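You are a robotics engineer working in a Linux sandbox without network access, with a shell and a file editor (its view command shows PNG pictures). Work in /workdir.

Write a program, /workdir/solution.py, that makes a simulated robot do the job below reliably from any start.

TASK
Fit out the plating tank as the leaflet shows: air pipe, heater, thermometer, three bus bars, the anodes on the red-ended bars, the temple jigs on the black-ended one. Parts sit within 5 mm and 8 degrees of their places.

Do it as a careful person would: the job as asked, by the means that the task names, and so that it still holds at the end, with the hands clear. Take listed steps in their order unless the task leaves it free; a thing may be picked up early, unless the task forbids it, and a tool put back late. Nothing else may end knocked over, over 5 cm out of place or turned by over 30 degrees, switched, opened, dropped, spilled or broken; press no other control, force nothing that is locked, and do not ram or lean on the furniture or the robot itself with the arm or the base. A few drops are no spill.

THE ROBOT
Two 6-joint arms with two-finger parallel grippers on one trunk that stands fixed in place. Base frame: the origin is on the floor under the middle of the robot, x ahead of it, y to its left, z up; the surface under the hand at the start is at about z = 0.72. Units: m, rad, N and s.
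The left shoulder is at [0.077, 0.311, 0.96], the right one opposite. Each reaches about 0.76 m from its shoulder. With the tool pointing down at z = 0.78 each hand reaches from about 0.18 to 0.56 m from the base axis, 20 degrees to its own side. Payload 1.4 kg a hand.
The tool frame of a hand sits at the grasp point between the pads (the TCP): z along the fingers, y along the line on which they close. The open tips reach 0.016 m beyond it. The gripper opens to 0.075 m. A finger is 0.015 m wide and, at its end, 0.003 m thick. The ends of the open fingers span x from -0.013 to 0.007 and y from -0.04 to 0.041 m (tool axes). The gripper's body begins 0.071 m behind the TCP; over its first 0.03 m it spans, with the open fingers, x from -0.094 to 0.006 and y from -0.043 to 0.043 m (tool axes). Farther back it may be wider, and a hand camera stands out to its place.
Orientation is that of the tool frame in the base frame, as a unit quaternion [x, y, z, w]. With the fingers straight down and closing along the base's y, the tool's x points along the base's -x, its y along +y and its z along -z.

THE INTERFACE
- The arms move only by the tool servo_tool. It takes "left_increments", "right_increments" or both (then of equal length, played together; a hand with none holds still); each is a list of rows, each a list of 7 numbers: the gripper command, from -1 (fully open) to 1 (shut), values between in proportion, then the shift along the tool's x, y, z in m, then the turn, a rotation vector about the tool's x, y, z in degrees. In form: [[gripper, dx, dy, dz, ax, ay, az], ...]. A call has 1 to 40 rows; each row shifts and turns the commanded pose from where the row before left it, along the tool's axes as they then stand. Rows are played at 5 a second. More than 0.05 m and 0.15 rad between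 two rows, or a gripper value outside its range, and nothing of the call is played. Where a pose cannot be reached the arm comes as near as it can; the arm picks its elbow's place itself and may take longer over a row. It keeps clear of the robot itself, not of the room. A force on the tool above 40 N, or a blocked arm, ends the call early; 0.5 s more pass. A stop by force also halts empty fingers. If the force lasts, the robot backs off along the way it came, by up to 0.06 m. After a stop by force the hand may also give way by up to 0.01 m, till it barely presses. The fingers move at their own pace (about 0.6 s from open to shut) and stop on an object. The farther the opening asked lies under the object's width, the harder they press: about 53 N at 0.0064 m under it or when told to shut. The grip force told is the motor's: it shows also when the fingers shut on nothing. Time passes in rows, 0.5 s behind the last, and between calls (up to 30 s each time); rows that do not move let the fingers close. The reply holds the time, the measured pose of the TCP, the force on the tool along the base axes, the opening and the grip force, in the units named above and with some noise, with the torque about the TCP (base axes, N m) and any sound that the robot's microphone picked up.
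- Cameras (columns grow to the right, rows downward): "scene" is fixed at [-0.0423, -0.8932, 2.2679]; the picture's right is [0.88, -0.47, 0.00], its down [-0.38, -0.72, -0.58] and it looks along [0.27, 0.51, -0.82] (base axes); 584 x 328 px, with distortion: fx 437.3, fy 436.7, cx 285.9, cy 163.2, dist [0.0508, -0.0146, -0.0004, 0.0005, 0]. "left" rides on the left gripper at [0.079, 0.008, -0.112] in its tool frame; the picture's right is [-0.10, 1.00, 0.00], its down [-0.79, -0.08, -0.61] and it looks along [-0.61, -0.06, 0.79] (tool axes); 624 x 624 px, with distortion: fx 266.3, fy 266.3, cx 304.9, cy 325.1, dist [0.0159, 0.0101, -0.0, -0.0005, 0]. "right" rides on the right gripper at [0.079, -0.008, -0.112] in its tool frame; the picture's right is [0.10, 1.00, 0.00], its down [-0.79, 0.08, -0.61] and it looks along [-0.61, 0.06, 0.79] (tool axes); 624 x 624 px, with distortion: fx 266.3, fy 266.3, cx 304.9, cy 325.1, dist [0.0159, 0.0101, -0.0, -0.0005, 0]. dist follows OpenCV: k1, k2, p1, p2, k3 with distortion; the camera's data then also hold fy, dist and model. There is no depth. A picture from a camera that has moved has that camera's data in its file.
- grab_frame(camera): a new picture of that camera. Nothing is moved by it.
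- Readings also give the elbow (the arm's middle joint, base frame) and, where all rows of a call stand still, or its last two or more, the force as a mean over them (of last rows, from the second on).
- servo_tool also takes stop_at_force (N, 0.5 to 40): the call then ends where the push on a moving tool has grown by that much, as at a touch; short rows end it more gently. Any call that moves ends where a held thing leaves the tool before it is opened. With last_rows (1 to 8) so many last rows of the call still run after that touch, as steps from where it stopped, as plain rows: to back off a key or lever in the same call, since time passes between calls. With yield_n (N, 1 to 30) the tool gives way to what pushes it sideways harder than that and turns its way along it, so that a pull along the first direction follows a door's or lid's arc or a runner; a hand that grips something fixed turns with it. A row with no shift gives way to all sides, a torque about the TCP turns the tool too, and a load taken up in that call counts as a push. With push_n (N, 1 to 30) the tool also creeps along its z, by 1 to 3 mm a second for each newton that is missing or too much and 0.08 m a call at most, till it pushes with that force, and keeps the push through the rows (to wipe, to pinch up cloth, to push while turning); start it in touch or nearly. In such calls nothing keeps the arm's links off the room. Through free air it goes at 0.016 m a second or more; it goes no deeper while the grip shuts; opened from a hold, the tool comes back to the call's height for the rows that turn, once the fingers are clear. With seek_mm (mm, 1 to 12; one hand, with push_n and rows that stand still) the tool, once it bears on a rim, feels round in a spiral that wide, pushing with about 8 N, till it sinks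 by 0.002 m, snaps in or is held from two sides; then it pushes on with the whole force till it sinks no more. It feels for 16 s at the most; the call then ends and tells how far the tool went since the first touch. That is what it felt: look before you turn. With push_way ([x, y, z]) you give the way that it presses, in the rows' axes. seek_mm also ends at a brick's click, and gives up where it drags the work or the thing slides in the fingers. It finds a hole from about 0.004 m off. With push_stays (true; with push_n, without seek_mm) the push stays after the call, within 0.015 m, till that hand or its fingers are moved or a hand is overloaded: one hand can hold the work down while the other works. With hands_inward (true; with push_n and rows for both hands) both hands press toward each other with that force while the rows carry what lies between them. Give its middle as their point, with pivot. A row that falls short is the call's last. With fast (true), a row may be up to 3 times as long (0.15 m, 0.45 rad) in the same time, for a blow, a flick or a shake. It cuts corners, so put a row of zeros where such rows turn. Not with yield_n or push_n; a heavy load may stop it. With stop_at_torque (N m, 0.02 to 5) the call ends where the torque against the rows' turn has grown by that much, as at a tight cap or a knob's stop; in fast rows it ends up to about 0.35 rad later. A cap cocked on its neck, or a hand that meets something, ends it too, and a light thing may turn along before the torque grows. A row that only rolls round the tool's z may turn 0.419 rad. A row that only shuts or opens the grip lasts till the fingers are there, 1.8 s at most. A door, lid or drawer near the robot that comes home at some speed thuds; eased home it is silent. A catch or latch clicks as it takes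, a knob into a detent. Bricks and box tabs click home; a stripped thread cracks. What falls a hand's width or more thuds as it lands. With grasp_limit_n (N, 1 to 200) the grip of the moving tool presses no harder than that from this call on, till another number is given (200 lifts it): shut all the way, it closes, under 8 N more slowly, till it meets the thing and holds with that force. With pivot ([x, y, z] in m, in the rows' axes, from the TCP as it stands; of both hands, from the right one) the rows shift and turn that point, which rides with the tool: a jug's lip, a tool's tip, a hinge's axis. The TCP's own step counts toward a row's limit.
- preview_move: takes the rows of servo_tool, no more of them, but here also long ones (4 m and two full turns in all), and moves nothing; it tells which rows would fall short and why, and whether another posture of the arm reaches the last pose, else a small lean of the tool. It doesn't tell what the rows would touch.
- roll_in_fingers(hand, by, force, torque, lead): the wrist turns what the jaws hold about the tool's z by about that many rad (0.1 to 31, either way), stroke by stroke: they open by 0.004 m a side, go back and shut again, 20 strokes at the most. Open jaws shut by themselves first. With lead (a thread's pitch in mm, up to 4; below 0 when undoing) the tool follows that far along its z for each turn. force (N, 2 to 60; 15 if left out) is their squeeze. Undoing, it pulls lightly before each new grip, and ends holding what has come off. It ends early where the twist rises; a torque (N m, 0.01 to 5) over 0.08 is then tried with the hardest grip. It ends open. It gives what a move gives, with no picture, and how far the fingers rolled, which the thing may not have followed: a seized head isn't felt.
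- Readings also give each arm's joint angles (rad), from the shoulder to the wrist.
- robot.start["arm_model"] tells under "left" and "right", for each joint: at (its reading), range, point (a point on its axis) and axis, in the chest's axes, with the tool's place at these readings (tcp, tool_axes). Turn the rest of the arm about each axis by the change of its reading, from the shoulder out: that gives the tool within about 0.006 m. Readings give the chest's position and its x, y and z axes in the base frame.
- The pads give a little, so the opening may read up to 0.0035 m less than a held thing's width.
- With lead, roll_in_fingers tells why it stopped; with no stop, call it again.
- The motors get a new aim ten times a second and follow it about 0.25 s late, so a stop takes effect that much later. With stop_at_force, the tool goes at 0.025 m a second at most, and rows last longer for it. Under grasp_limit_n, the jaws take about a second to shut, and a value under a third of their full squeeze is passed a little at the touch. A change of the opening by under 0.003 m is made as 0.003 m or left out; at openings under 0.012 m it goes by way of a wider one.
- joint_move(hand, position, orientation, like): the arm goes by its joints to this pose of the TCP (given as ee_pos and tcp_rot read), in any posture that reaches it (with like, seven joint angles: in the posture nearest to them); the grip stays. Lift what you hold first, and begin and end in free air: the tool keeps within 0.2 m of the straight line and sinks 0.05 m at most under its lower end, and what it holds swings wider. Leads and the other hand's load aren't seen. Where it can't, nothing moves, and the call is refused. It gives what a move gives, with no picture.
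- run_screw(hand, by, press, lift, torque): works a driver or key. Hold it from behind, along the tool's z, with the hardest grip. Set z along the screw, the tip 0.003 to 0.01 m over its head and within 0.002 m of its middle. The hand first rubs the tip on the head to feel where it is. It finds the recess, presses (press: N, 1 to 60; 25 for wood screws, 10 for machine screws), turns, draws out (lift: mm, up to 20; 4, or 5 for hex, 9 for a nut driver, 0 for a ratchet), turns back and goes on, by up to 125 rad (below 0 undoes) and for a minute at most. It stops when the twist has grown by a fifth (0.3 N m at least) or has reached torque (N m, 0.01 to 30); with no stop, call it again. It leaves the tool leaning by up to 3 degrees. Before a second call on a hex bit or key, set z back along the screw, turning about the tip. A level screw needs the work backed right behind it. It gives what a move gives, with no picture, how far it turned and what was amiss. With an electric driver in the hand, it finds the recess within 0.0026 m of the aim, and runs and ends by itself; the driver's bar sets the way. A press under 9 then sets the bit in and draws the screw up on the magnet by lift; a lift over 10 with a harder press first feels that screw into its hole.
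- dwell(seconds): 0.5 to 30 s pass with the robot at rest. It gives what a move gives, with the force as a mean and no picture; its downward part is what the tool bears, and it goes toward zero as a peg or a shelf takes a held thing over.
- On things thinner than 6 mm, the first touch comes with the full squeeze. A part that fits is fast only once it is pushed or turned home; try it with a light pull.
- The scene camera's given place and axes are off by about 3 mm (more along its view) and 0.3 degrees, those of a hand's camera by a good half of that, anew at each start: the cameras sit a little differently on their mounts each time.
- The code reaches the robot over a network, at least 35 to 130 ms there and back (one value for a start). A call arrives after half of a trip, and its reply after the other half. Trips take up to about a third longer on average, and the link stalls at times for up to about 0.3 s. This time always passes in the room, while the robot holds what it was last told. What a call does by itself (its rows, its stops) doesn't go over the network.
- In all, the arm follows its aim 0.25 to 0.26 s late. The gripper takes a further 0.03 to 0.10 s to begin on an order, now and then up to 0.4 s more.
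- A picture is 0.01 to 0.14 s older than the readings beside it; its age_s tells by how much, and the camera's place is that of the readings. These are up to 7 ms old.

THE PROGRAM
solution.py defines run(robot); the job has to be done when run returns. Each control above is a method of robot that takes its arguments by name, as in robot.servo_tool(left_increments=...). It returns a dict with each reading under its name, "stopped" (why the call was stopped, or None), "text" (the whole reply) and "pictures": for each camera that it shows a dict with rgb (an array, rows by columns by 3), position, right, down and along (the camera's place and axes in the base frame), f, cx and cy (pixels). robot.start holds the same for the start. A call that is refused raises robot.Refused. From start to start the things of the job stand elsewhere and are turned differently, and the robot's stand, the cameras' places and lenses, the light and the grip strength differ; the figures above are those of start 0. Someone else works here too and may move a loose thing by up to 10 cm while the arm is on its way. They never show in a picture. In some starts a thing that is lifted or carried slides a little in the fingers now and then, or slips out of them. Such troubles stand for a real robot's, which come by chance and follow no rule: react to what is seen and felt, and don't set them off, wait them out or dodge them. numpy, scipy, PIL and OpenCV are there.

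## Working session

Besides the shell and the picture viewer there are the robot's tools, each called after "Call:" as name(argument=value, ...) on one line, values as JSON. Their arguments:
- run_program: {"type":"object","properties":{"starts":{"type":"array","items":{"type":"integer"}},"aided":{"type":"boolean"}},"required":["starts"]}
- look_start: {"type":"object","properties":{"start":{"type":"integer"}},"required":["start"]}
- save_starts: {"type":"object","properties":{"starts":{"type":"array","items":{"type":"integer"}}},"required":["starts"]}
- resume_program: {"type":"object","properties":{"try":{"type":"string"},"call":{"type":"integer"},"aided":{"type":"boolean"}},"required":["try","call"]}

Start 0 reads:
clock: 0.0
left_ee_pos: [0.2612, 0.4624, 0.9732]
left_tcp_rot: [-0.004, 1.0, 0.004, -0.002]
left_wrist_force: [1.6, -0.3, 0.5]
left_torque: [-0.02, 0.04, 0.0]
left_grip_width: 0.075
left_grasp_force: 0.1
left_joint angles: [-0.581, 0.084, 0.0, 1.766, 1.292, 1.578, -0.572]
left_elbow: [0.095, 0.3229, 1.223]
right_ee_pos: [0.3053, -0.1357, 0.975]
right_tcp_rot: [-0.004, 1.0, 0.004, 0.002]
right_wrist_force: [-0.9, -0.7, 1.4]
right_torque: [0.05, 0.02, 0.0]
right_grip_width: 0.075
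right_grasp_force: 0.0
right_joint angles: [0.515, 0.227, 0.0, 1.592, 1.318, 1.566, 0.504]
right_elbow: [0.1289, -0.261, 1.2172]
chest position: [0.0001, 0.0, 0.9598]
chest axes: [[1.0, -0.0004, 0.0], [0.0004, 1.0, 0.0], [0.0, 0.0, 1.0]]
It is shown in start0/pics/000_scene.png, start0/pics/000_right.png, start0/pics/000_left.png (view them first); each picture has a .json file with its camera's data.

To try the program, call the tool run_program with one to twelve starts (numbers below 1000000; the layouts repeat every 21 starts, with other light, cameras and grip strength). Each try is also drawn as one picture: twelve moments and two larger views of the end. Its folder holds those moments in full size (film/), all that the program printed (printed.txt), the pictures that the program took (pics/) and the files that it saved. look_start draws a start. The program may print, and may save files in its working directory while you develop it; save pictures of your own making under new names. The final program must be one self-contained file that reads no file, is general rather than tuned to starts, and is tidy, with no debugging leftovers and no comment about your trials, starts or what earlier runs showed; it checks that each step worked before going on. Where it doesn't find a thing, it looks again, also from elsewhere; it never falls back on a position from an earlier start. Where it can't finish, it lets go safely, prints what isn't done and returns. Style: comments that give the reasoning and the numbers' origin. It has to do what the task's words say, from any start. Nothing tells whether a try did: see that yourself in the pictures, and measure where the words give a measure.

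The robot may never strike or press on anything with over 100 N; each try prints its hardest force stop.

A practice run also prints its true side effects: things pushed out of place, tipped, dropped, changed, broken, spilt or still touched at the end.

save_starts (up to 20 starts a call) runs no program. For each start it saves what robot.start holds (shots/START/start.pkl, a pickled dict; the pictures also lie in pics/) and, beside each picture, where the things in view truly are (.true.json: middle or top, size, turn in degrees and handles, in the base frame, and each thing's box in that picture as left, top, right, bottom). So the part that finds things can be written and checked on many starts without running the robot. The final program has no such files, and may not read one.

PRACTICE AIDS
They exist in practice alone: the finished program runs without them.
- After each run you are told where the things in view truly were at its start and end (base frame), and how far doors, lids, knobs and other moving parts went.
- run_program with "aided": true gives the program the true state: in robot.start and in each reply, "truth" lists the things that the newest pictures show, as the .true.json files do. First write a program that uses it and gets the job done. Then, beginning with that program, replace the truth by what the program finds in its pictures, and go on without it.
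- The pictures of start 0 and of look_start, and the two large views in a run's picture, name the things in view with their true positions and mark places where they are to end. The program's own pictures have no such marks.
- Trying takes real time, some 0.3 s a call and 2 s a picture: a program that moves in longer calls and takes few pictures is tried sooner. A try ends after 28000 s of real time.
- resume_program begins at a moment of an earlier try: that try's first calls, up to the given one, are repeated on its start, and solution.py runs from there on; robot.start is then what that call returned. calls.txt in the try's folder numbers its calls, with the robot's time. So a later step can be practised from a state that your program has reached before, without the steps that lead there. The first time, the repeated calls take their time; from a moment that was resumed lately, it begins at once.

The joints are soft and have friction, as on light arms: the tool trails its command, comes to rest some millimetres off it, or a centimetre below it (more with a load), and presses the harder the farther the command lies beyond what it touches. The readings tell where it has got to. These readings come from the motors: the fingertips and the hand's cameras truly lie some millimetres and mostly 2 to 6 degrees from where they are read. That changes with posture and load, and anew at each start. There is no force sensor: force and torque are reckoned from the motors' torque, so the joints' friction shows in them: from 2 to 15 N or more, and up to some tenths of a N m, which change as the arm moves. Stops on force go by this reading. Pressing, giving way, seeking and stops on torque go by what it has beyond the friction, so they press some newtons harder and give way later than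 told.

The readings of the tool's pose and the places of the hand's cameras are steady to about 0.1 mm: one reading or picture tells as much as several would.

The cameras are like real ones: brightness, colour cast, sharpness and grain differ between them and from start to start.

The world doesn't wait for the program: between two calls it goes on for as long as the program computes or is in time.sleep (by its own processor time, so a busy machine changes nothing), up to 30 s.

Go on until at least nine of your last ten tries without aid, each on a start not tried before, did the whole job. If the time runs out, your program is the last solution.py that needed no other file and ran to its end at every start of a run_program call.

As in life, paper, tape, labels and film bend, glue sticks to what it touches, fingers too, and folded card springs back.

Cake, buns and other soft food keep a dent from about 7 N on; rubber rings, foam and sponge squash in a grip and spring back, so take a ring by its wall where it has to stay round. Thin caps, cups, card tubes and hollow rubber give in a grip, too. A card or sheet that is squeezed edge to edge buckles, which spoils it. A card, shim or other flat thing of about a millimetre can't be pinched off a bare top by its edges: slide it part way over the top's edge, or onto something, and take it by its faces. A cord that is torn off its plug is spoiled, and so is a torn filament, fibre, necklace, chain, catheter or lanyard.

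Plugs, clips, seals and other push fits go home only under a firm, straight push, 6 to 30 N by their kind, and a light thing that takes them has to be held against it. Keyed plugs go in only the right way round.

```bash
cd /workdir; ls -laR . | head -50; nproc; free -g; python3 -V; pip list 2>/dev/null
```

```text
.:
total 16
drwxr-xr-x  4 agent agent 4096 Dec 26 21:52 .
drwxr-xr-x 22 root  root  4096 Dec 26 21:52 ..
drwxr-xr-x  2 agent agent 4096 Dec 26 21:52 pics
drwxr-xr-x  3 agent agent 4096 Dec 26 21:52 start0

./pics:
total 8
drwxr-xr-x 2 agent agent 4096 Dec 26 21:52 .
drwxr-xr-x 4 agent agent 4096 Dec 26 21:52 ..

./start0:
total 12
drwxr-xr-x 3 agent agent 4096 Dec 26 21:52 .
drwxr-xr-x 4 agent agent 4096 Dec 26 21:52 ..
drwxr-xr-x 2 agent agent 4096 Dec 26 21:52 pics

./start0/pics:
total 1372
drwxr-xr-x 2 agent agent   4096 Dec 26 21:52 .
drwxr-xr-x 3 agent agent   4096 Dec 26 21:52 ..
-rw-r--r-- 1 agent agent    273 Jan  1  1970 000_left.json
-rw-r--r-- 1 agent agent 553431 Jan  1  1970 000_left.png
-rw-r--r-- 1 agent agent    272 Jan  1  1970 000_right.json
-rw-r--r-- 1 agent agent 546415 Jan  1  1970 000_right.png
-rw-r--r-- 1 agent agent    279 Jan  1  1970 000_scene.json
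-rw-r--r-- 1 agent agent 277983 Jan  1  1970 000_scene.png
2
               total        used        free      shared  buff/cache   available
Mem:               3           0           3           0           0           3
Swap:              0           0           0
Python 3.13.15
```

View /workdir/start0/pics/000_scene.png

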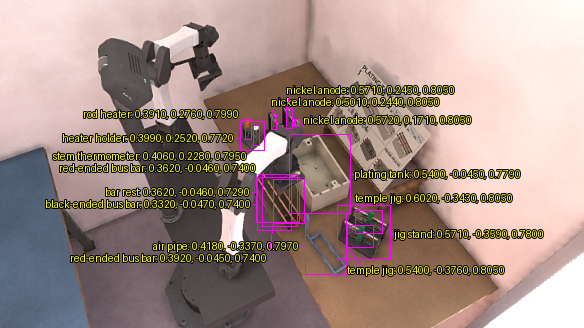

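View /workdir/start0/pics/000_right.png

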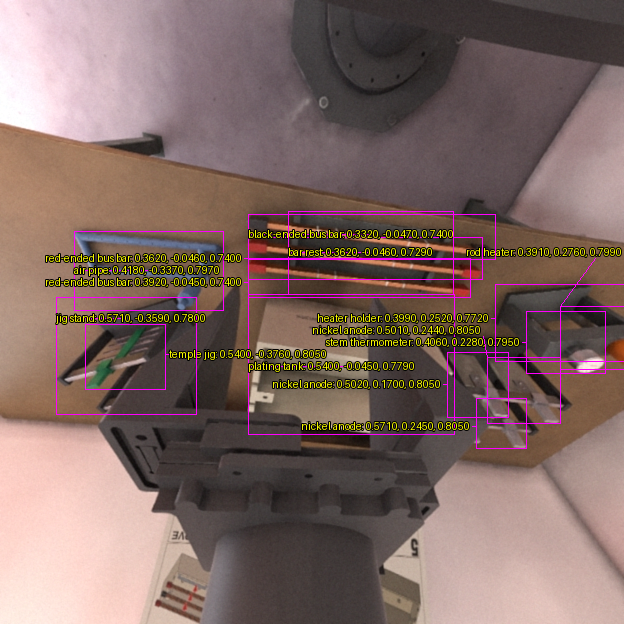

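View /workdir/start0/pics/000_left.png

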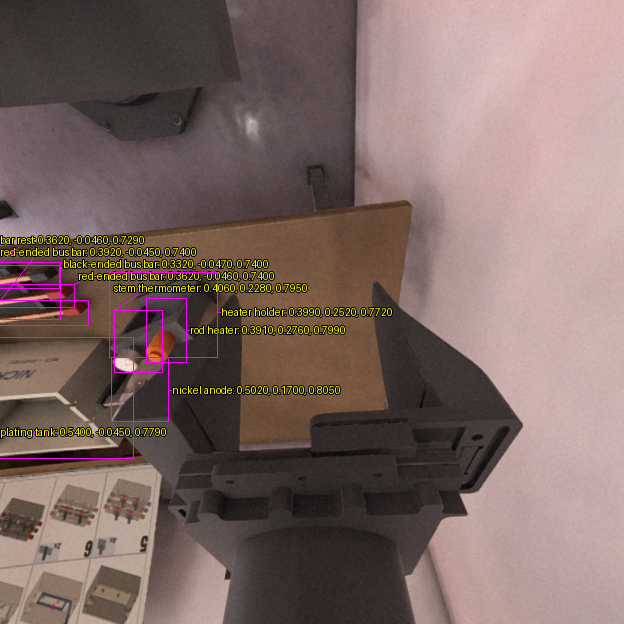

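Call:
save_starts(starts=[0,1,2,3,4,5,6,7,8,9,10,11,12,13,14,15,16,17,18,19])

```text
shots/0: start.pkl, pics/000_scene.true.json, pics/000_right.true.json, pics/000_left.true.json
shots/1: start.pkl, pics/000_scene.true.json, pics/000_right.true.json, pics/000_left.true.json
shots/2: start.pkl, pics/000_scene.true.json, pics/000_right.true.json, pics/000_left.true.json
shots/3: start.pkl, pics/000_scene.true.json, pics/000_right.true.json, pics/000_left.true.json
shots/4: start.pkl, pics/000_scene.true.json, pics/000_right.true.json, pics/000_left.true.json
shots/5: start.pkl, pics/000_scene.true.json, pics/000_right.true.json, pics/000_left.true.json
shots/6: start.pkl, pics/000_scene.true.json, pics/000_right.true.json, pics/000_left.true.json
shots/7: start.pkl, pics/000_scene.true.json, pics/000_right.true.json, pics/000_left.true.json
shots/8: start.pkl, pics/000_scene.true.json, pics/000_right.true.json, pics/000_left.true.json
shots/9: start.pkl, pics/000_scene.true.json, pics/000_right.true.json, pics/000_left.true.json
shots/10: start.pkl, pics/000_scene.true.json, pics/000_right.true.json, pics/000_left.true.json
shots/11: start.pkl, pics/000_scene.true.json, pics/000_right.true.json, pics/000_left.true.json
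shots/12: start.pkl, pics/000_scene.true.json, pics/000_right.true.json, pics/000_left.true.json
shots/13: start.pkl, pics/000_scene.true.json, pics/000_right.true.json, pics/000_left.true.json
shots/14: start.pkl, pics/000_scene.true.json, pics/000_right.true.json, pics/000_left.true.json
shots/15: start.pkl, pics/000_scene.true.json, pics/000_right.true.json, pics/000_left.true.json
shots/16: start.pkl, pics/000_scene.true.json, pics/000_right.true.json, pics/000_left.true.json
shots/17: start.pkl, pics/000_scene.true.json, pics/000_right.true.json, pics/000_left.true.json
shots/18: start.pkl, pics/000_scene.true.json, pics/000_right.true.json, pics/000_left.true.json
shots/19: start.pkl, pics/000_scene.true.json, pics/000_right.true.json, pics/000_left.true.json
```

```bash
cd /workdir; cat start0/pics/*.json; python3 -c "
import numpy, scipy, cv2, PIL; print(numpy.__version__, scipy.__version__, cv2.__version__, PIL.__version__)
import importlib
for m in ['matplotlib','numba','sklearn','torch','mujoco','skimage']:
    try:
        importlib.import_module(m); print(m,'ok')
    except Exception as e: print(m,'no')
"; which gcc g++ cc
```

```text
{"position": [0.1835, 0.4687, 1.0858], "right": [0.0893, 0.996, 0.0075], "down": [0.7892, -0.0753, 0.6095], "along": [0.6077, -0.0485, -0.7927], "f": 266.3, "cx": 304.9, "cy": 325.1, "fy": 266.3, "dist": [0.0159, 0.0101, -0.0, -0.0005, 0], "model": "radial", "age_s": 0.13}{"position": [0.226, -0.1456, 1.087], "right": [-0.106, 0.9943, 0.0087], "down": [0.7839, 0.0782, 0.6158], "along": [0.6117, 0.0721, -0.7878], "f": 266.3, "cx": 304.9, "cy": 325.1, "fy": 266.3, "dist": [0.0159, 0.0101, -0.0, -0.0005, 0], "model": "radial", "age_s": 0.119}{"position": [-0.0423, -0.8932, 2.2679], "right": [0.8836, -0.4682, 0.0], "down": [-0.3823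, -0.7215, -0.5773], "along": [0.2703, 0.5101, -0.8165], "f": 437.3, "cx": 285.9, "cy": 163.2, "fy": 436.7, "dist": [0.0508, -0.0146, -0.0004, 0.0005, 0], "model": "radial", "age_s": 0.129}2.3.5 1.16.1 4.12.0 12.3.0
matplotlib no
numba no
sklearn no
torch no
mujoco ok
skimage nowhich: no gcc in (/usr/local/sbin:/usr/local/bin:/usr/sbin:/usr/bin:/sbin:/bin)
which: no g++ in (/usr/local/sbin:/usr/local/bin:/usr/sbin:/usr/bin:/sbin:/bin)
which: no cc in (/usr/local/sbin:/usr/local/bin:/usr/sbin:/usr/bin:/sbin:/bin)
```

```bash
cd /workdir; cat shots/0/pics/000_scene.true.json; echo; ls shots/0 shots/0/pics; python3 -c "
import pickle
s=pickle.load(open('shots/0/start.pkl','rb'))
for k,v in s.items():
    if k=='pictures':
        for c,p in v.items(): print(c,{a:(b if a!='rgb' else b.shape) for a,b in p.items()})
    else: print(k,':',v)
"
```

```text
{"time_s": 0.0, "things": [{"name": "plating tank", "centre": [0.54, -0.045, 0.779], "size": [0.266, 0.166, 0.118], "yaw": -92.0, "tilt": 0, "foot_top_z": [0.72, 0.838], "box": [289, 134, 350, 213]}, {"name": "air pipe", "centre": [0.418, -0.337, 0.797], "size": [0.201, 0.061, 0.155], "yaw": -85.0, "tilt": 0, "foot_top_z": [0.719, 0.874], "box": [305, 213, 346, 274]}, {"name": "rod heater", "centre": [0.391, 0.276, 0.799], "size": [0.024, 0.024, 0.122], "yaw": -73.0, "tilt": 0, "foot_top_z": [0.738, 0.86], "box": [245, 119, 251, 139]}, {"name": "stem thermometer", "centre": [0.406, 0.228, 0.795], "size": [0.027, 0.027, 0.114], "yaw": -73.0, "tilt": 0, "foot_top_z": [0.738, 0.852], "box": [253, 125, 259, 145]}, {"name": "red-ended bus bar", "centre": [0.362, -0.046, 0.74], "size": [0.32, 0.012, 0.02], "yaw": -88.0, "tilt": 0, "foot_top_z": [0.73, 0.75], "box": [262, 174, 297, 226]}, {"name": "black-ended bus bar", "centre": [0.332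, -0.047, 0.74], "size": [0.32, 0.012, 0.02], "yaw": -88.0, "tilt": 0, "foot_top_z": [0.73, 0.75], "box": [257, 177, 291, 230]}, {"name": "red-ended bus bar", "centre": [0.392, -0.045, 0.74], "size": [0.32, 0.012, 0.02], "yaw": -88.0, "tilt": 0, "foot_top_z": [0.73, 0.75], "box": [273, 179, 304, 223]}, {"name": "nickel anode", "centre": [0.501, 0.244, 0.805], "size": [0.05, 0.019, 0.122], "yaw": -89.0, "tilt": 4, "foot_top_z": [0.744, 0.867], "box": [271, 114, 276, 129]}, {"name": "nickel anode", "centre": [0.502, 0.17, 0.805], "size": [0.05, 0.019, 0.122], "yaw": -89.0, "tilt": 4, "foot_top_z": [0.744, 0.867]}, {"name": "nickel anode", "centre": [0.571, 0.245, 0.805], "size": [0.05, 0.019, 0.122], "yaw": -89.0, "tilt": 4, "foot_top_z": [0.744, 0.867], "box": [286, 108, 292, 128]}, {"name": "nickel anode", "centre": [0.572, 0.171, 0.805], "size": [0.05, 0.019, 0.122], "yaw": -89.0, "tilt": 4, "foot_top_z": [0.744, 0.867], "box": [294, 119, 299, 126]}, {"name": "temple jig", "centre": [0.54, -0.376, 0.805], "size": [0.104, 0.016, 0.122], "yaw": -62.0, "tilt": 1, "foot_top_z": [0.744, 0.866], "box": [347, 225, 373, 247]}, {"name": "temple jig", "centre": [0.602, -0.343, 0.805], "size": [0.104, 0.016, 0.122], "yaw": -62.0, "tilt": 1, "foot_top_z": [0.744, 0.866], "box": [355, 210, 382, 233]}, {"name": "bar rest", "centre": [0.362, -0.046, 0.729], "size": [0.208, 0.088, 0.018], "yaw": -88.0, "tilt": 0, "foot_top_z": [0.72, 0.738], "box": [256, 177, 299, 222]}, {"name": "heater holder", "centre": [0.399, 0.252, 0.772], "size": [0.11, 0.06, 0.104], "yaw": -73.0, "tilt": 0, "foot_top_z": [0.72, 0.824], "box": [240, 121, 264, 150]}, {"name": "jig stand", "centre": [0.571, -0.359, 0.78], "size": [0.148, 0.12, 0.12], "yaw": -62.0, "tilt": 0, "foot_top_z": [0.72, 0.84], "box": [337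, 205, 390, 259]}]}
shots/0:
pics
start.pkl

shots/0/pics:
000_left.json
000_left.png
000_left.true.json
000_right.json
000_right.png
000_right.true.json
000_scene.json
000_scene.png
000_scene.true.json
stopped : None
text : clock: 0.0
left_ee_pos: [0.2612, 0.4624, 0.9732]
left_tcp_rot: [-0.004, 1.0, 0.004, -0.002]
left_wrist_force: [1.6, -0.3, 0.5]
left_torque: [-0.02, 0.04, 0.0]
left_grip_width: 0.075
left_grasp_force: 0.1
left_joint angles: [-0.581, 0.084, 0.0, 1.766, 1.292, 1.578, -0.572]
left_elbow: [0.095, 0.3229, 1.223]
right_ee_pos: [0.3053, -0.1357, 0.975]
right_tcp_rot: [-0.004, 1.0, 0.004, 0.002]
right_wrist_force: [-0.9, -0.7, 1.4]
right_torque: [0.05, 0.02, 0.0]
right_grip_width: 0.075
right_grasp_force: 0.0
right_joint angles: [0.515, 0.227, 0.0, 1.592, 1.318, 1.566, 0.504]
right_elbow: [0.1289, -0.261, 1.2172]
chest position: [0.0001, 0.0, 0.9598]
chest axes: [[1.0, -0.0004, 0.0], [0.0004, 1.0, 0.0], [0.0, 0.0, 1.0]]
clock : 0.0
left_ee_pos : [0.2612, 0.4624, 0.9732]
left_tcp_rot : [-0.004, 1.0, 0.004, -0.002]
left_wrist_force : [1.6, -0.3, 0.5]
left_torque : [-0.02, 0.04, 0.0]
left_grip_width : 0.075
left_grasp_force : 0.1
left_joint angles : [-0.581, 0.084, 0.0, 1.766, 1.292, 1.578, -0.572]
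left_elbow : [0.095, 0.3229, 1.223]
right_ee_pos : [0.3053, -0.1357, 0.975]
right_tcp_rot : [-0.004, 1.0, 0.004, 0.002]
right_wrist_force : [-0.9, -0.7, 1.4]
right_torque : [0.05, 0.02, 0.0]
right_grip_width : 0.075
right_grasp_force : 0.0
right_joint angles : [0.515, 0.227, 0.0, 1.592, 1.318, 1.566, 0.504]
right_elbow : [0.1289, -0.261, 1.2172]
chest position : [0.0001, 0.0, 0.9598]
chest axes : [[1.0, -0.0004, 0.0], [0.0004, 1.0, 0.0], [0.0, 0.0, 1.0]]
scene {'position': array([-0.0423, -0.8932,  2.2679]), 'right': array([ 0.8836, -0.4682,  0.    ]), 'down': array([-0.3823, -0.7215, -0.5773]), 'along': array([ 0.2703,  0.5101, -0.8165]), 'f': 437.3, 'cx': 285.9, 'cy': 163.2, 'fy': 436.7, 'dist': array([ 0.0508, -0.0146, -0.0004,  0.0005,  0.    ]), 'model': 'radial', 'age_s': 0.129, 'rgb': (328, 584, 3)}
right {'position': array([ 0.226 , -0.1456,  1.087 ]), 'right': array([-0.106 ,  0.9943,  0.0087]), 'down': array([0.7839, 0.0782, 0.6158]), 'along': array([ 0.6117,  0.0721, -0.7878]), 'f': 266.3, 'cx': 304.9, 'cy': 325.1, 'fy': 266.3, 'dist': array([ 0.0159,  0.0101, -0.    , -0.0005,  0.    ]), 'model': 'radial', 'age_s': 0.119, 'rgb': (624, 624, 3)}
left {'position': array([0.1835, 0.4687, 1.0858]), 'right': array([0.0893, 0.996 , 0.0075]), 'down': array([ 0.7892, -0.0753,  0.6095]), 'along': array([ 0.6077, -0.0485, -0.7927]), 'f': 266.3, 'cx': 304.9, 'cy': 325.1, 'fy': 266.3, 'dist': array([ 0.0159,  0.0101, -0.    , -0.0005,  0.    ]), 'model': 'radial', 'age_s': 0.13, 'rgb': (624, 624, 3)}
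arm_model : {'left': {'at': [-0.58154, 0.0836, 0.0, 1.76592, 1.29119, 1.57865, -0.57212], 'range': [[-2.58309, 3.01942], [-1.53589, 2.05949], [0.0, 0.0], [0.03491, 3.05433], [-1.53589, 1.53589], [0.03491, 3.10669], [-2.05949, 2.05949]], 'point': [[0.06, 0.3, -0.0409], [0.0767, 0.311, 0.0], [0.0767, 0.311, 0.0], [0.0951, 0.3231, 0.2631], [0.3058, 0.4615, 0.2534], [0.3388, 0.4833, 0.1794], [0.3057, 0.4619, 0.1441]], 'axis': [[0.0, 0.0, -1.0], [-0.5494, 0.8356, 0.0], [0.0, 0.0, 0.0], [-0.5494, 0.8356, 0.0], [-0.5494, 0.8356, 0.0], [0.8356, 0.5494, 0.001], [0.0035, -0.007, 1.0]], 'slides': [False, False, False, False, False, False, False], 'tcp': [0.2612, 0.4624, 0.0132], 'tool_axes': [[-1.0, -0.0095, 0.0034], [-0.0094, 0.9999, 0.0071], [-0.0035, 0.007, -1.0]]}, 'right': {'at': [0.5147, 0.22672, 0.0, 1.59139, 1.31685, 1.56486, 0.50492], 'range': [[-2.58309, 3.01942], [-1.53589, 2.05949], [0.0, 0.0], [0.03491, 3.05433], [-1.53589, 1.53589], [0.03491, 3.10669], [-2.05949, 2.05949]], 'point': [[0.06, -0.3, -0.0409], [0.0774, -0.2901, 0.0], [0.0774, -0.2901, 0.0], [0.129, -0.2609, 0.2572], [0.3486, -0.1368, 0.2554], [0.3834, -0.1171, 0.1817], [0.3491, -0.1362, 0.1461]], 'axis': [[0.0, 0.0, 1.0], [-0.4923, 0.8704, 0.0], [0.0, 0.0, 0.0], [-0.4923, 0.8704, 0.0], [-0.4923, 0.8704, 0.0], [-0.8704, -0.4923, -0.0066], [0.0028, 0.0085, -1.0]], 'slides': [False, False, False, False, False, False, False], 'tcp': [0.3055, -0.1356, 0.015], 'tool_axes': [[-0.9999, -0.0098, -0.0029], [-0.0098, 0.9999, 0.0085], [0.0028, 0.0085, -1.0]]}}
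```

Call:
save_starts(starts=[20])

```text
shots/20: start.pkl, pics/000_scene.true.json, pics/000_right.true.json, pics/000_left.true.json
```

```bash
cd /workdir; mkdir -p dev v; cat > dev/listing.py <<'E'
import json,pickle,numpy as np
for s in range(21):
    th={}
    t=json.load(open(f'shots/{s}/pics/000_scene.true.json'))['things']
    st=pickle.load(open(f'shots/{s}/start.pkl','rb'))
    print('---',s,st['left_ee_pos'],st['right_ee_pos'],st['chest position'],st['pictures']['scene']['position'],st['pictures']['scene']['rgb'].shape,st['pictures']['scene']['f'], st['pictures']['left']['rgb'].shape,st['pictures']['left']['f'])
    for x in t: print('   ',x['name'],x['centre'],x['size'],x['yaw'],x['tilt'],x['foot_top_z'])
E
python3 dev/listing.py > v/listing.txt; head -120 v/listing.txt
python3 -c "
import cv2,numpy as np
ims=[cv2.resize(cv2.imread(f'shots/{s}/pics/000_scene.png'),(584,328)) for s in range(21)]
cv2.imwrite('v/scenes_a.png',np.vstack([np.hstack(ims[i:i+3]) for i in range(0,12,3)]))
cv2.imwrite('v/scenes_b.png',np.vstack([np.hstack(ims[i:i+3]) for i in range(12,21,3)]))
"
```

```text
--- 0 [0.2612, 0.4624, 0.9732] [0.3053, -0.1357, 0.975] [0.0001, 0.0, 0.9598] [-0.0423 -0.8932  2.2679] (328, 584, 3) 437.3 (624, 624, 3) 266.3
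    plating tank [0.54, -0.045, 0.779] [0.266, 0.166, 0.118] -92.0 0 [0.72, 0.838]
    air pipe [0.418, -0.337, 0.797] [0.201, 0.061, 0.155] -85.0 0 [0.719, 0.874]
    rod heater [0.391, 0.276, 0.799] [0.024, 0.024, 0.122] -73.0 0 [0.738, 0.86]
    stem thermometer [0.406, 0.228, 0.795] [0.027, 0.027, 0.114] -73.0 0 [0.738, 0.852]
    red-ended bus bar [0.362, -0.046, 0.74] [0.32, 0.012, 0.02] -88.0 0 [0.73, 0.75]
    black-ended bus bar [0.332, -0.047, 0.74] [0.32, 0.012, 0.02] -88.0 0 [0.73, 0.75]
    red-ended bus bar [0.392, -0.045, 0.74] [0.32, 0.012, 0.02] -88.0 0 [0.73, 0.75]
    nickel anode [0.501, 0.244, 0.805] [0.05, 0.019, 0.122] -89.0 4 [0.744, 0.867]
    nickel anode [0.502, 0.17, 0.805] [0.05, 0.019, 0.122] -89.0 4 [0.744, 0.867]
    nickel anode [0.571, 0.245, 0.805] [0.05, 0.019, 0.122] -89.0 4 [0.744, 0.867]
    nickel anode [0.572, 0.171, 0.805] [0.05, 0.019, 0.122] -89.0 4 [0.744, 0.867]
    temple jig [0.54, -0.376, 0.805] [0.104, 0.016, 0.122] -62.0 1 [0.744, 0.866]
    temple jig [0.602, -0.343, 0.805] [0.104, 0.016, 0.122] -62.0 1 [0.744, 0.866]
    bar rest [0.362, -0.046, 0.729] [0.208, 0.088, 0.018] -88.0 0 [0.72, 0.738]
    heater holder [0.399, 0.252, 0.772] [0.11, 0.06, 0.104] -73.0 0 [0.72, 0.824]
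    jig stand [0.571, -0.359, 0.78] [0.148, 0.12, 0.12] -62.0 0 [0.72, 0.84]
--- 1 [0.2705, 0.4463, 0.9732] [0.2908, -0.1692, 1.0297] [0.0002, -0.0001, 0.9601] [ 0.229  -0.8659  1.4004] (328, 584, 3) 347.2 (624, 624, 3) 266.3
    plating tank [0.555, -0.078, 0.779] [0.266, 0.166, 0.118] -79.0 0 [0.72, 0.838]
    air pipe [0.423, -0.434, 0.797] [0.201, 0.061, 0.155] -98.0 0 [0.719, 0.874]
    rod heater [0.373, 0.205, 0.799] [0.024, 0.024, 0.122] -67.0 0 [0.738, 0.86]
    stem thermometer [0.392, 0.159, 0.795] [0.027, 0.027, 0.114] -67.0 0 [0.738, 0.852]
    red-ended bus bar [0.372, -0.085, 0.74] [0.32, 0.012, 0.02] -94.0 0 [0.73, 0.75]
    black-ended bus bar [0.342, -0.083, 0.74] [0.32, 0.012, 0.02] -94.0 0 [0.73, 0.75]
    red-ended bus bar [0.402, -0.088, 0.74] [0.32, 0.012, 0.02] -94.0 0 [0.73, 0.75]
    nickel anode [0.499, 0.218, 0.805] [0.05, 0.019, 0.122] -98.0 4 [0.744, 0.867]
    nickel anode [0.489, 0.145, 0.805] [0.05, 0.019, 0.122] -98.0 4 [0.744, 0.867]
    nickel anode [0.569, 0.209, 0.805] [0.05, 0.019, 0.122] -98.0 4 [0.744, 0.867]
    nickel anode [0.559, 0.136, 0.805] [0.05, 0.019, 0.122] -98.0 4 [0.744, 0.867]
    temple jig [0.547, -0.343, 0.805] [0.104, 0.016, 0.122] -96.0 1 [0.744, 0.866]
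    temple jig [0.617, -0.35, 0.805] [0.104, 0.016, 0.122] -96.0 1 [0.744, 0.866]
    bar rest [0.372, -0.085, 0.729] [0.208, 0.088, 0.018] -94.0 0 [0.72, 0.738]
    heater holder [0.383, 0.182, 0.772] [0.11, 0.06, 0.104] -67.0 0 [0.72, 0.824]
    anode stand [0.529, 0.177, 0.78] [0.164, 0.12, 0.12] -98.0 0 [0.72, 0.84]
--- 2 [0.2704, 0.4449, 0.9988] [0.294, -0.1589, 1.0114] [-0.0, -0.0001, 0.9601] [0.2612 0.5186 1.6918] (328, 584, 3) 408.4 (624, 624, 3) 266.3
    plating tank [0.568, -0.096, 0.779] [0.266, 0.166, 0.118] -85.0 0 [0.72, 0.838]
    air pipe [0.369, -0.376, 0.797] [0.201, 0.061, 0.155] -85.0 0 [0.719, 0.874]
    rod heater [0.378, 0.228, 0.799] [0.024, 0.024, 0.122] -61.0 0 [0.738, 0.86]
    stem thermometer [0.402, 0.184, 0.795] [0.027, 0.027, 0.114] -61.0 0 [0.738, 0.852]
    red-ended bus bar [0.38, -0.095, 0.74] [0.32, 0.012, 0.02] -95.0 0 [0.73, 0.75]
    black-ended bus bar [0.35, -0.092, 0.74] [0.32, 0.012, 0.02] -95.0 0 [0.73, 0.75]
    red-ended bus bar [0.41, -0.098, 0.74] [0.32, 0.012, 0.02] -95.0 0 [0.73, 0.75]
    nickel anode [0.494, 0.211, 0.805] [0.05, 0.019, 0.122] -80.0 4 [0.744, 0.867]
    nickel anode [0.506, 0.138, 0.805] [0.05, 0.019, 0.122] -80.0 4 [0.744, 0.867]
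    nickel anode [0.563, 0.223, 0.805] [0.05, 0.019, 0.122] -80.0 4 [0.744, 0.867]
    nickel anode [0.575, 0.15, 0.805] [0.05, 0.019, 0.122] -80.0 4 [0.744, 0.867]
    temple jig [0.495, -0.331, 0.805] [0.104, 0.016, 0.122] -99.0 1 [0.744, 0.866]
    temple jig [0.564, -0.342, 0.805] [0.104, 0.016, 0.122] -99.0 1 [0.744, 0.866]
    bar rest [0.38, -0.095, 0.729] [0.208, 0.088, 0.018] -95.0 0 [0.72, 0.738]
    heater holder [0.39, 0.206, 0.772] [0.11, 0.06, 0.104] -61.0 0 [0.72, 0.824]
    jig stand [0.53, -0.337, 0.78] [0.148, 0.12, 0.12] -99.0 0 [0.72, 0.84]
--- 3 [0.2628, 0.4542, 1.0098] [0.3077, -0.1295, 1.0091] [-0.0001, 0.0, 0.9601] [0.1145 0.4629 1.6919] (328, 584, 3) 290.0 (624, 624, 3) 266.3
    plating tank [0.543, -0.065, 0.779] [0.266, 0.166, 0.118] -96.0 0 [0.72, 0.838]
    air pipe [0.363, -0.406, 0.797] [0.201, 0.061, 0.155] -94.0 0 [0.719, 0.874]
    rod heater [0.397, 0.26, 0.799] [0.024, 0.024, 0.122] -78.0 0 [0.738, 0.86]
    stem thermometer [0.408, 0.211, 0.795] [0.027, 0.027, 0.114] -78.0 0 [0.738, 0.852]
    red-ended bus bar [0.383, -0.074, 0.74] [0.32, 0.012, 0.02] -90.0 0 [0.73, 0.75]
    black-ended bus bar [0.353, -0.074, 0.74] [0.32, 0.012, 0.02] -90.0 0 [0.73, 0.75]
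    red-ended bus bar [0.413, -0.074, 0.74] [0.32, 0.012, 0.02] -90.0 0 [0.73, 0.75]
    nickel anode [0.553, 0.256, 0.805] [0.05, 0.019, 0.122] -126.0 4 [0.744, 0.867]
    nickel anode [0.509, 0.196, 0.805] [0.05, 0.019, 0.122] -126.0 4 [0.744, 0.867]
    nickel anode [0.61, 0.215, 0.805] [0.05, 0.019, 0.122] -126.0 4 [0.744, 0.867]
    nickel anode [0.566, 0.155, 0.805] [0.05, 0.019, 0.122] -126.0 4 [0.744, 0.867]
    temple jig [0.485, -0.297, 0.805] [0.104, 0.016, 0.122] -94.0 1 [0.744, 0.866]
    temple jig [0.555, -0.302, 0.805] [0.104, 0.016, 0.122] -94.0 1 [0.744, 0.866]
    bar rest [0.383, -0.074, 0.729] [0.208, 0.088, 0.018] -90.0 0 [0.72, 0.738]
    heater holder [0.402, 0.235, 0.772] [0.11, 0.06, 0.104] -78.0 0 [0.72, 0.824]
    jig stand [0.521, -0.3, 0.78] [0.148, 0.12, 0.12] -94.0 0 [0.72, 0.84]
--- 4 [0.2662, 0.4534, 0.9736] [0.311, -0.1441, 1.0247] [0.0001, 0.0, 0.9599] [0.2108 0.5111 1.6829] (328, 584, 3) 388.0 (624, 624, 3) 266.3
    plating tank [0.566, -0.066, 0.779] [0.266, 0.166, 0.118] -97.0 0 [0.72, 0.838]
    air pipe [0.395, -0.367, 0.797] [0.201, 0.061, 0.155] -91.0 0 [0.719, 0.874]
    rod heater [0.373, 0.26, 0.799] [0.024, 0.024, 0.122] -75.0 0 [0.738, 0.86]
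    stem thermometer [0.386, 0.211, 0.795] [0.027, 0.027, 0.114] -75.0 0 [0.738, 0.852]
    red-ended bus bar [0.367, -0.078, 0.74] [0.32, 0.012, 0.02] -94.0 0 [0.73, 0.75]
    black-ended bus bar [0.337, -0.075, 0.74] [0.32, 0.012, 0.02] -94.0 0 [0.73, 0.75]
    red-ended bus bar [0.396, -0.08, 0.74] [0.32, 0.012, 0.02] -94.0 0 [0.73, 0.75]
    nickel anode [0.528, 0.234, 0.805] [0.05, 0.019, 0.122] -77.0 4 [0.744, 0.867]
    nickel anode [0.544, 0.162, 0.805] [0.05, 0.019, 0.122] -77.0 4 [0.744, 0.867]
    nickel anode [0.596, 0.249, 0.805] [0.05, 0.019, 0.122] -77.0 4 [0.744, 0.867]
    nickel anode [0.612, 0.177, 0.805] [0.05, 0.019, 0.122] -77.0 4 [0.744, 0.867]
    temple jig [0.473, -0.366, 0.805] [0.104, 0.016, 0.122] -94.0 1 [0.744, 0.866]
    temple jig [0.543, -0.371, 0.805] [0.104, 0.016, 0.122] -94.0 1 [0.744, 0.866]
    bar rest [0.367, -0.078, 0.729] [0.208, 0.088, 0.018] -94.0 0 [0.72, 0.738]
    heater holder [0.379, 0.235, 0.772] [0.11, 0.06, 0.104] -75.0 0 [0.72, 0.824]
    jig stand [0.508, -0.369, 0.78] [0.148, 0.12, 0.12] -94.0 0 [0.72, 0.84]
--- 5 [0.274, 0.442, 0.9734] [0.3023, -0.141, 0.9752] [0.0001, -0.0001, 0.9601] [0.1038 0.4412 1.6844] (328, 584, 3) 413.5 (624, 624, 3) 266.3
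    plating tank [0.551, -0.099, 0.779] [0.266, 0.166, 0.118] -95.0 0 [0.72, 0.838]
    air pipe [0.375, -0.407, 0.797] [0.201, 0.061, 0.155] -93.0 0 [0.719, 0.874]
    rod heater [0.406, 0.205, 0.799] [0.024, 0.024, 0.122] -120.0 0 [0.738, 0.86]
    stem thermometer [0.381, 0.161, 0.795] [0.027, 0.027, 0.114] -120.0 0 [0.738, 0.852]
    red-ended bus bar [0.36, -0.088, 0.74] [0.32, 0.012, 0.02] -91.0 0 [0.73, 0.75]
    black-ended bus bar [0.33, -0.088, 0.74] [0.32, 0.012, 0.02] -91.0 0 [0.73, 0.75]
    red-ended bus bar [0.39, -0.088, 0.74] [0.32, 0.012, 0.02] -91.0 0 [0.73, 0.75]
    nickel anode [0.55, 0.236, 0.805] [0.05, 0.019, 0.122] -118.0 4 [0.744, 0.867]
    nickel anode [0.516, 0.171, 0.805] [0.05, 0.019, 0.122] -118.0 4 [0.744, 0.867]
    nickel anode [0.613, 0.204, 0.805] [0.05, 0.019, 0.122] -118.0 4 [0.744, 0.867]
    nickel anode [0.578, 0.138, 0.805] [0.05, 0.019, 0.122] -118.0 4 [0.744, 0.867]
    temple jig [0.504, -0.365, 0.805] [0.104, 0.016, 0.122] -86.0 1 [0.744, 0.866]
    temple jig [0.574, -0.36, 0.805] [0.104, 0.016, 0.122] -86.0 1 [0.744, 0.866]
    bar rest [0.36, -0.088, 0.729] [0.208, 0.088, 0.018] -91.0 0 [0.72, 0.738]
    heater holder [0.393, 0.183, 0.772] [0.11, 0.06, 0.104] -120.0 0 [0.72, 0.824]
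    jig stand [0.539, -0.363, 0.78] [0.148, 0.12, 0.12] -86.0 0 [0.72, 0.84]
--- 6 [0.2645, 0.4581, 0.9729] [0.3445, -0.1959, 0.9746] [-0.0002, 0.0003, 0.96] [-0.0147 -1.3793  1.8051] (328, 584, 3) 437.3 (624, 624, 3) 266.3
    plating tank [0.567, -0.068, 0.779] [0.266, 0.166, 0.118] -89.0 0 [0.72, 0.838]
    air pipe [0.387, -0.36, 0.797] [0.201, 0.061, 0.155] -81.0 0 [0.719, 0.874]
    rod heater [0.388, 0.242, 0.799] [0.024, 0.024, 0.122] -95.0 0 [0.738, 0.86]
    stem thermometer [0.383, 0.192, 0.795] [0.027, 0.027, 0.114] -95.0 0 [0.738, 0.852]
    red-ended bus bar [0.38, -0.081, 0.74] [0.32, 0.012, 0.02] -90.0 0 [0.73, 0.75]
    black-ended bus bar [0.35, -0.081, 0.74] [0.32, 0.012, 0.02] -90.0 0 [0.73, 0.75]
    red-ended bus bar [0.41, -0.081, 0.74] [0.32, 0.012, 0.02] -90.0 0 [0.73, 0.75]
    nickel anode [0.494, 0.262, 0.805] [0.05, 0.019, 0.122] -83.0 4 [0.744, 0.867]
    nickel anode [0.503, 0.189, 0.805] [0.05, 0.019, 0.122] -83.0 4 [0.744, 0.867]
    nickel anode [0.564, 0.271, 0.805] [0.05, 0.019, 0.122] -83.0 4 [0.744, 0.867]
    nickel anode [0.573, 0.197, 0.805] [0.05, 0.019, 0.122] -83.0 4 [0.744, 0.867]
    temple jig [0.546, -0.357, 0.805] [0.104, 0.016, 0.122] -53.0 1 [0.744, 0.866]
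    temple jig [0.602, -0.315, 0.805] [0.104, 0.016, 0.122] -53.0 1 [0.744, 0.866]
    bar rest [0.38, -0.081, 0.729] [0.208, 0.088, 0.018] -90.0 0 [0.72, 0.738]
    heater holder [0.386, 0.217, 0.772] [0.11, 0.06, 0.104] -95.0 0 [0.72, 0.824]
    jig stand [0.574, -0.335, 0.78] [0.148, 0.12, 0.12] -53.0 0 [0.72, 0.84]
--- 7 [0.2692, 0.4497, 1.0199] [0.3101, -0.1269, 1.0052] [-0.0002, -0.0002, 0.9601] [ 0.0939 -0.3512  2.1487] (328, 584, 3) 437.3 (624, 624, 3) 266.3
```

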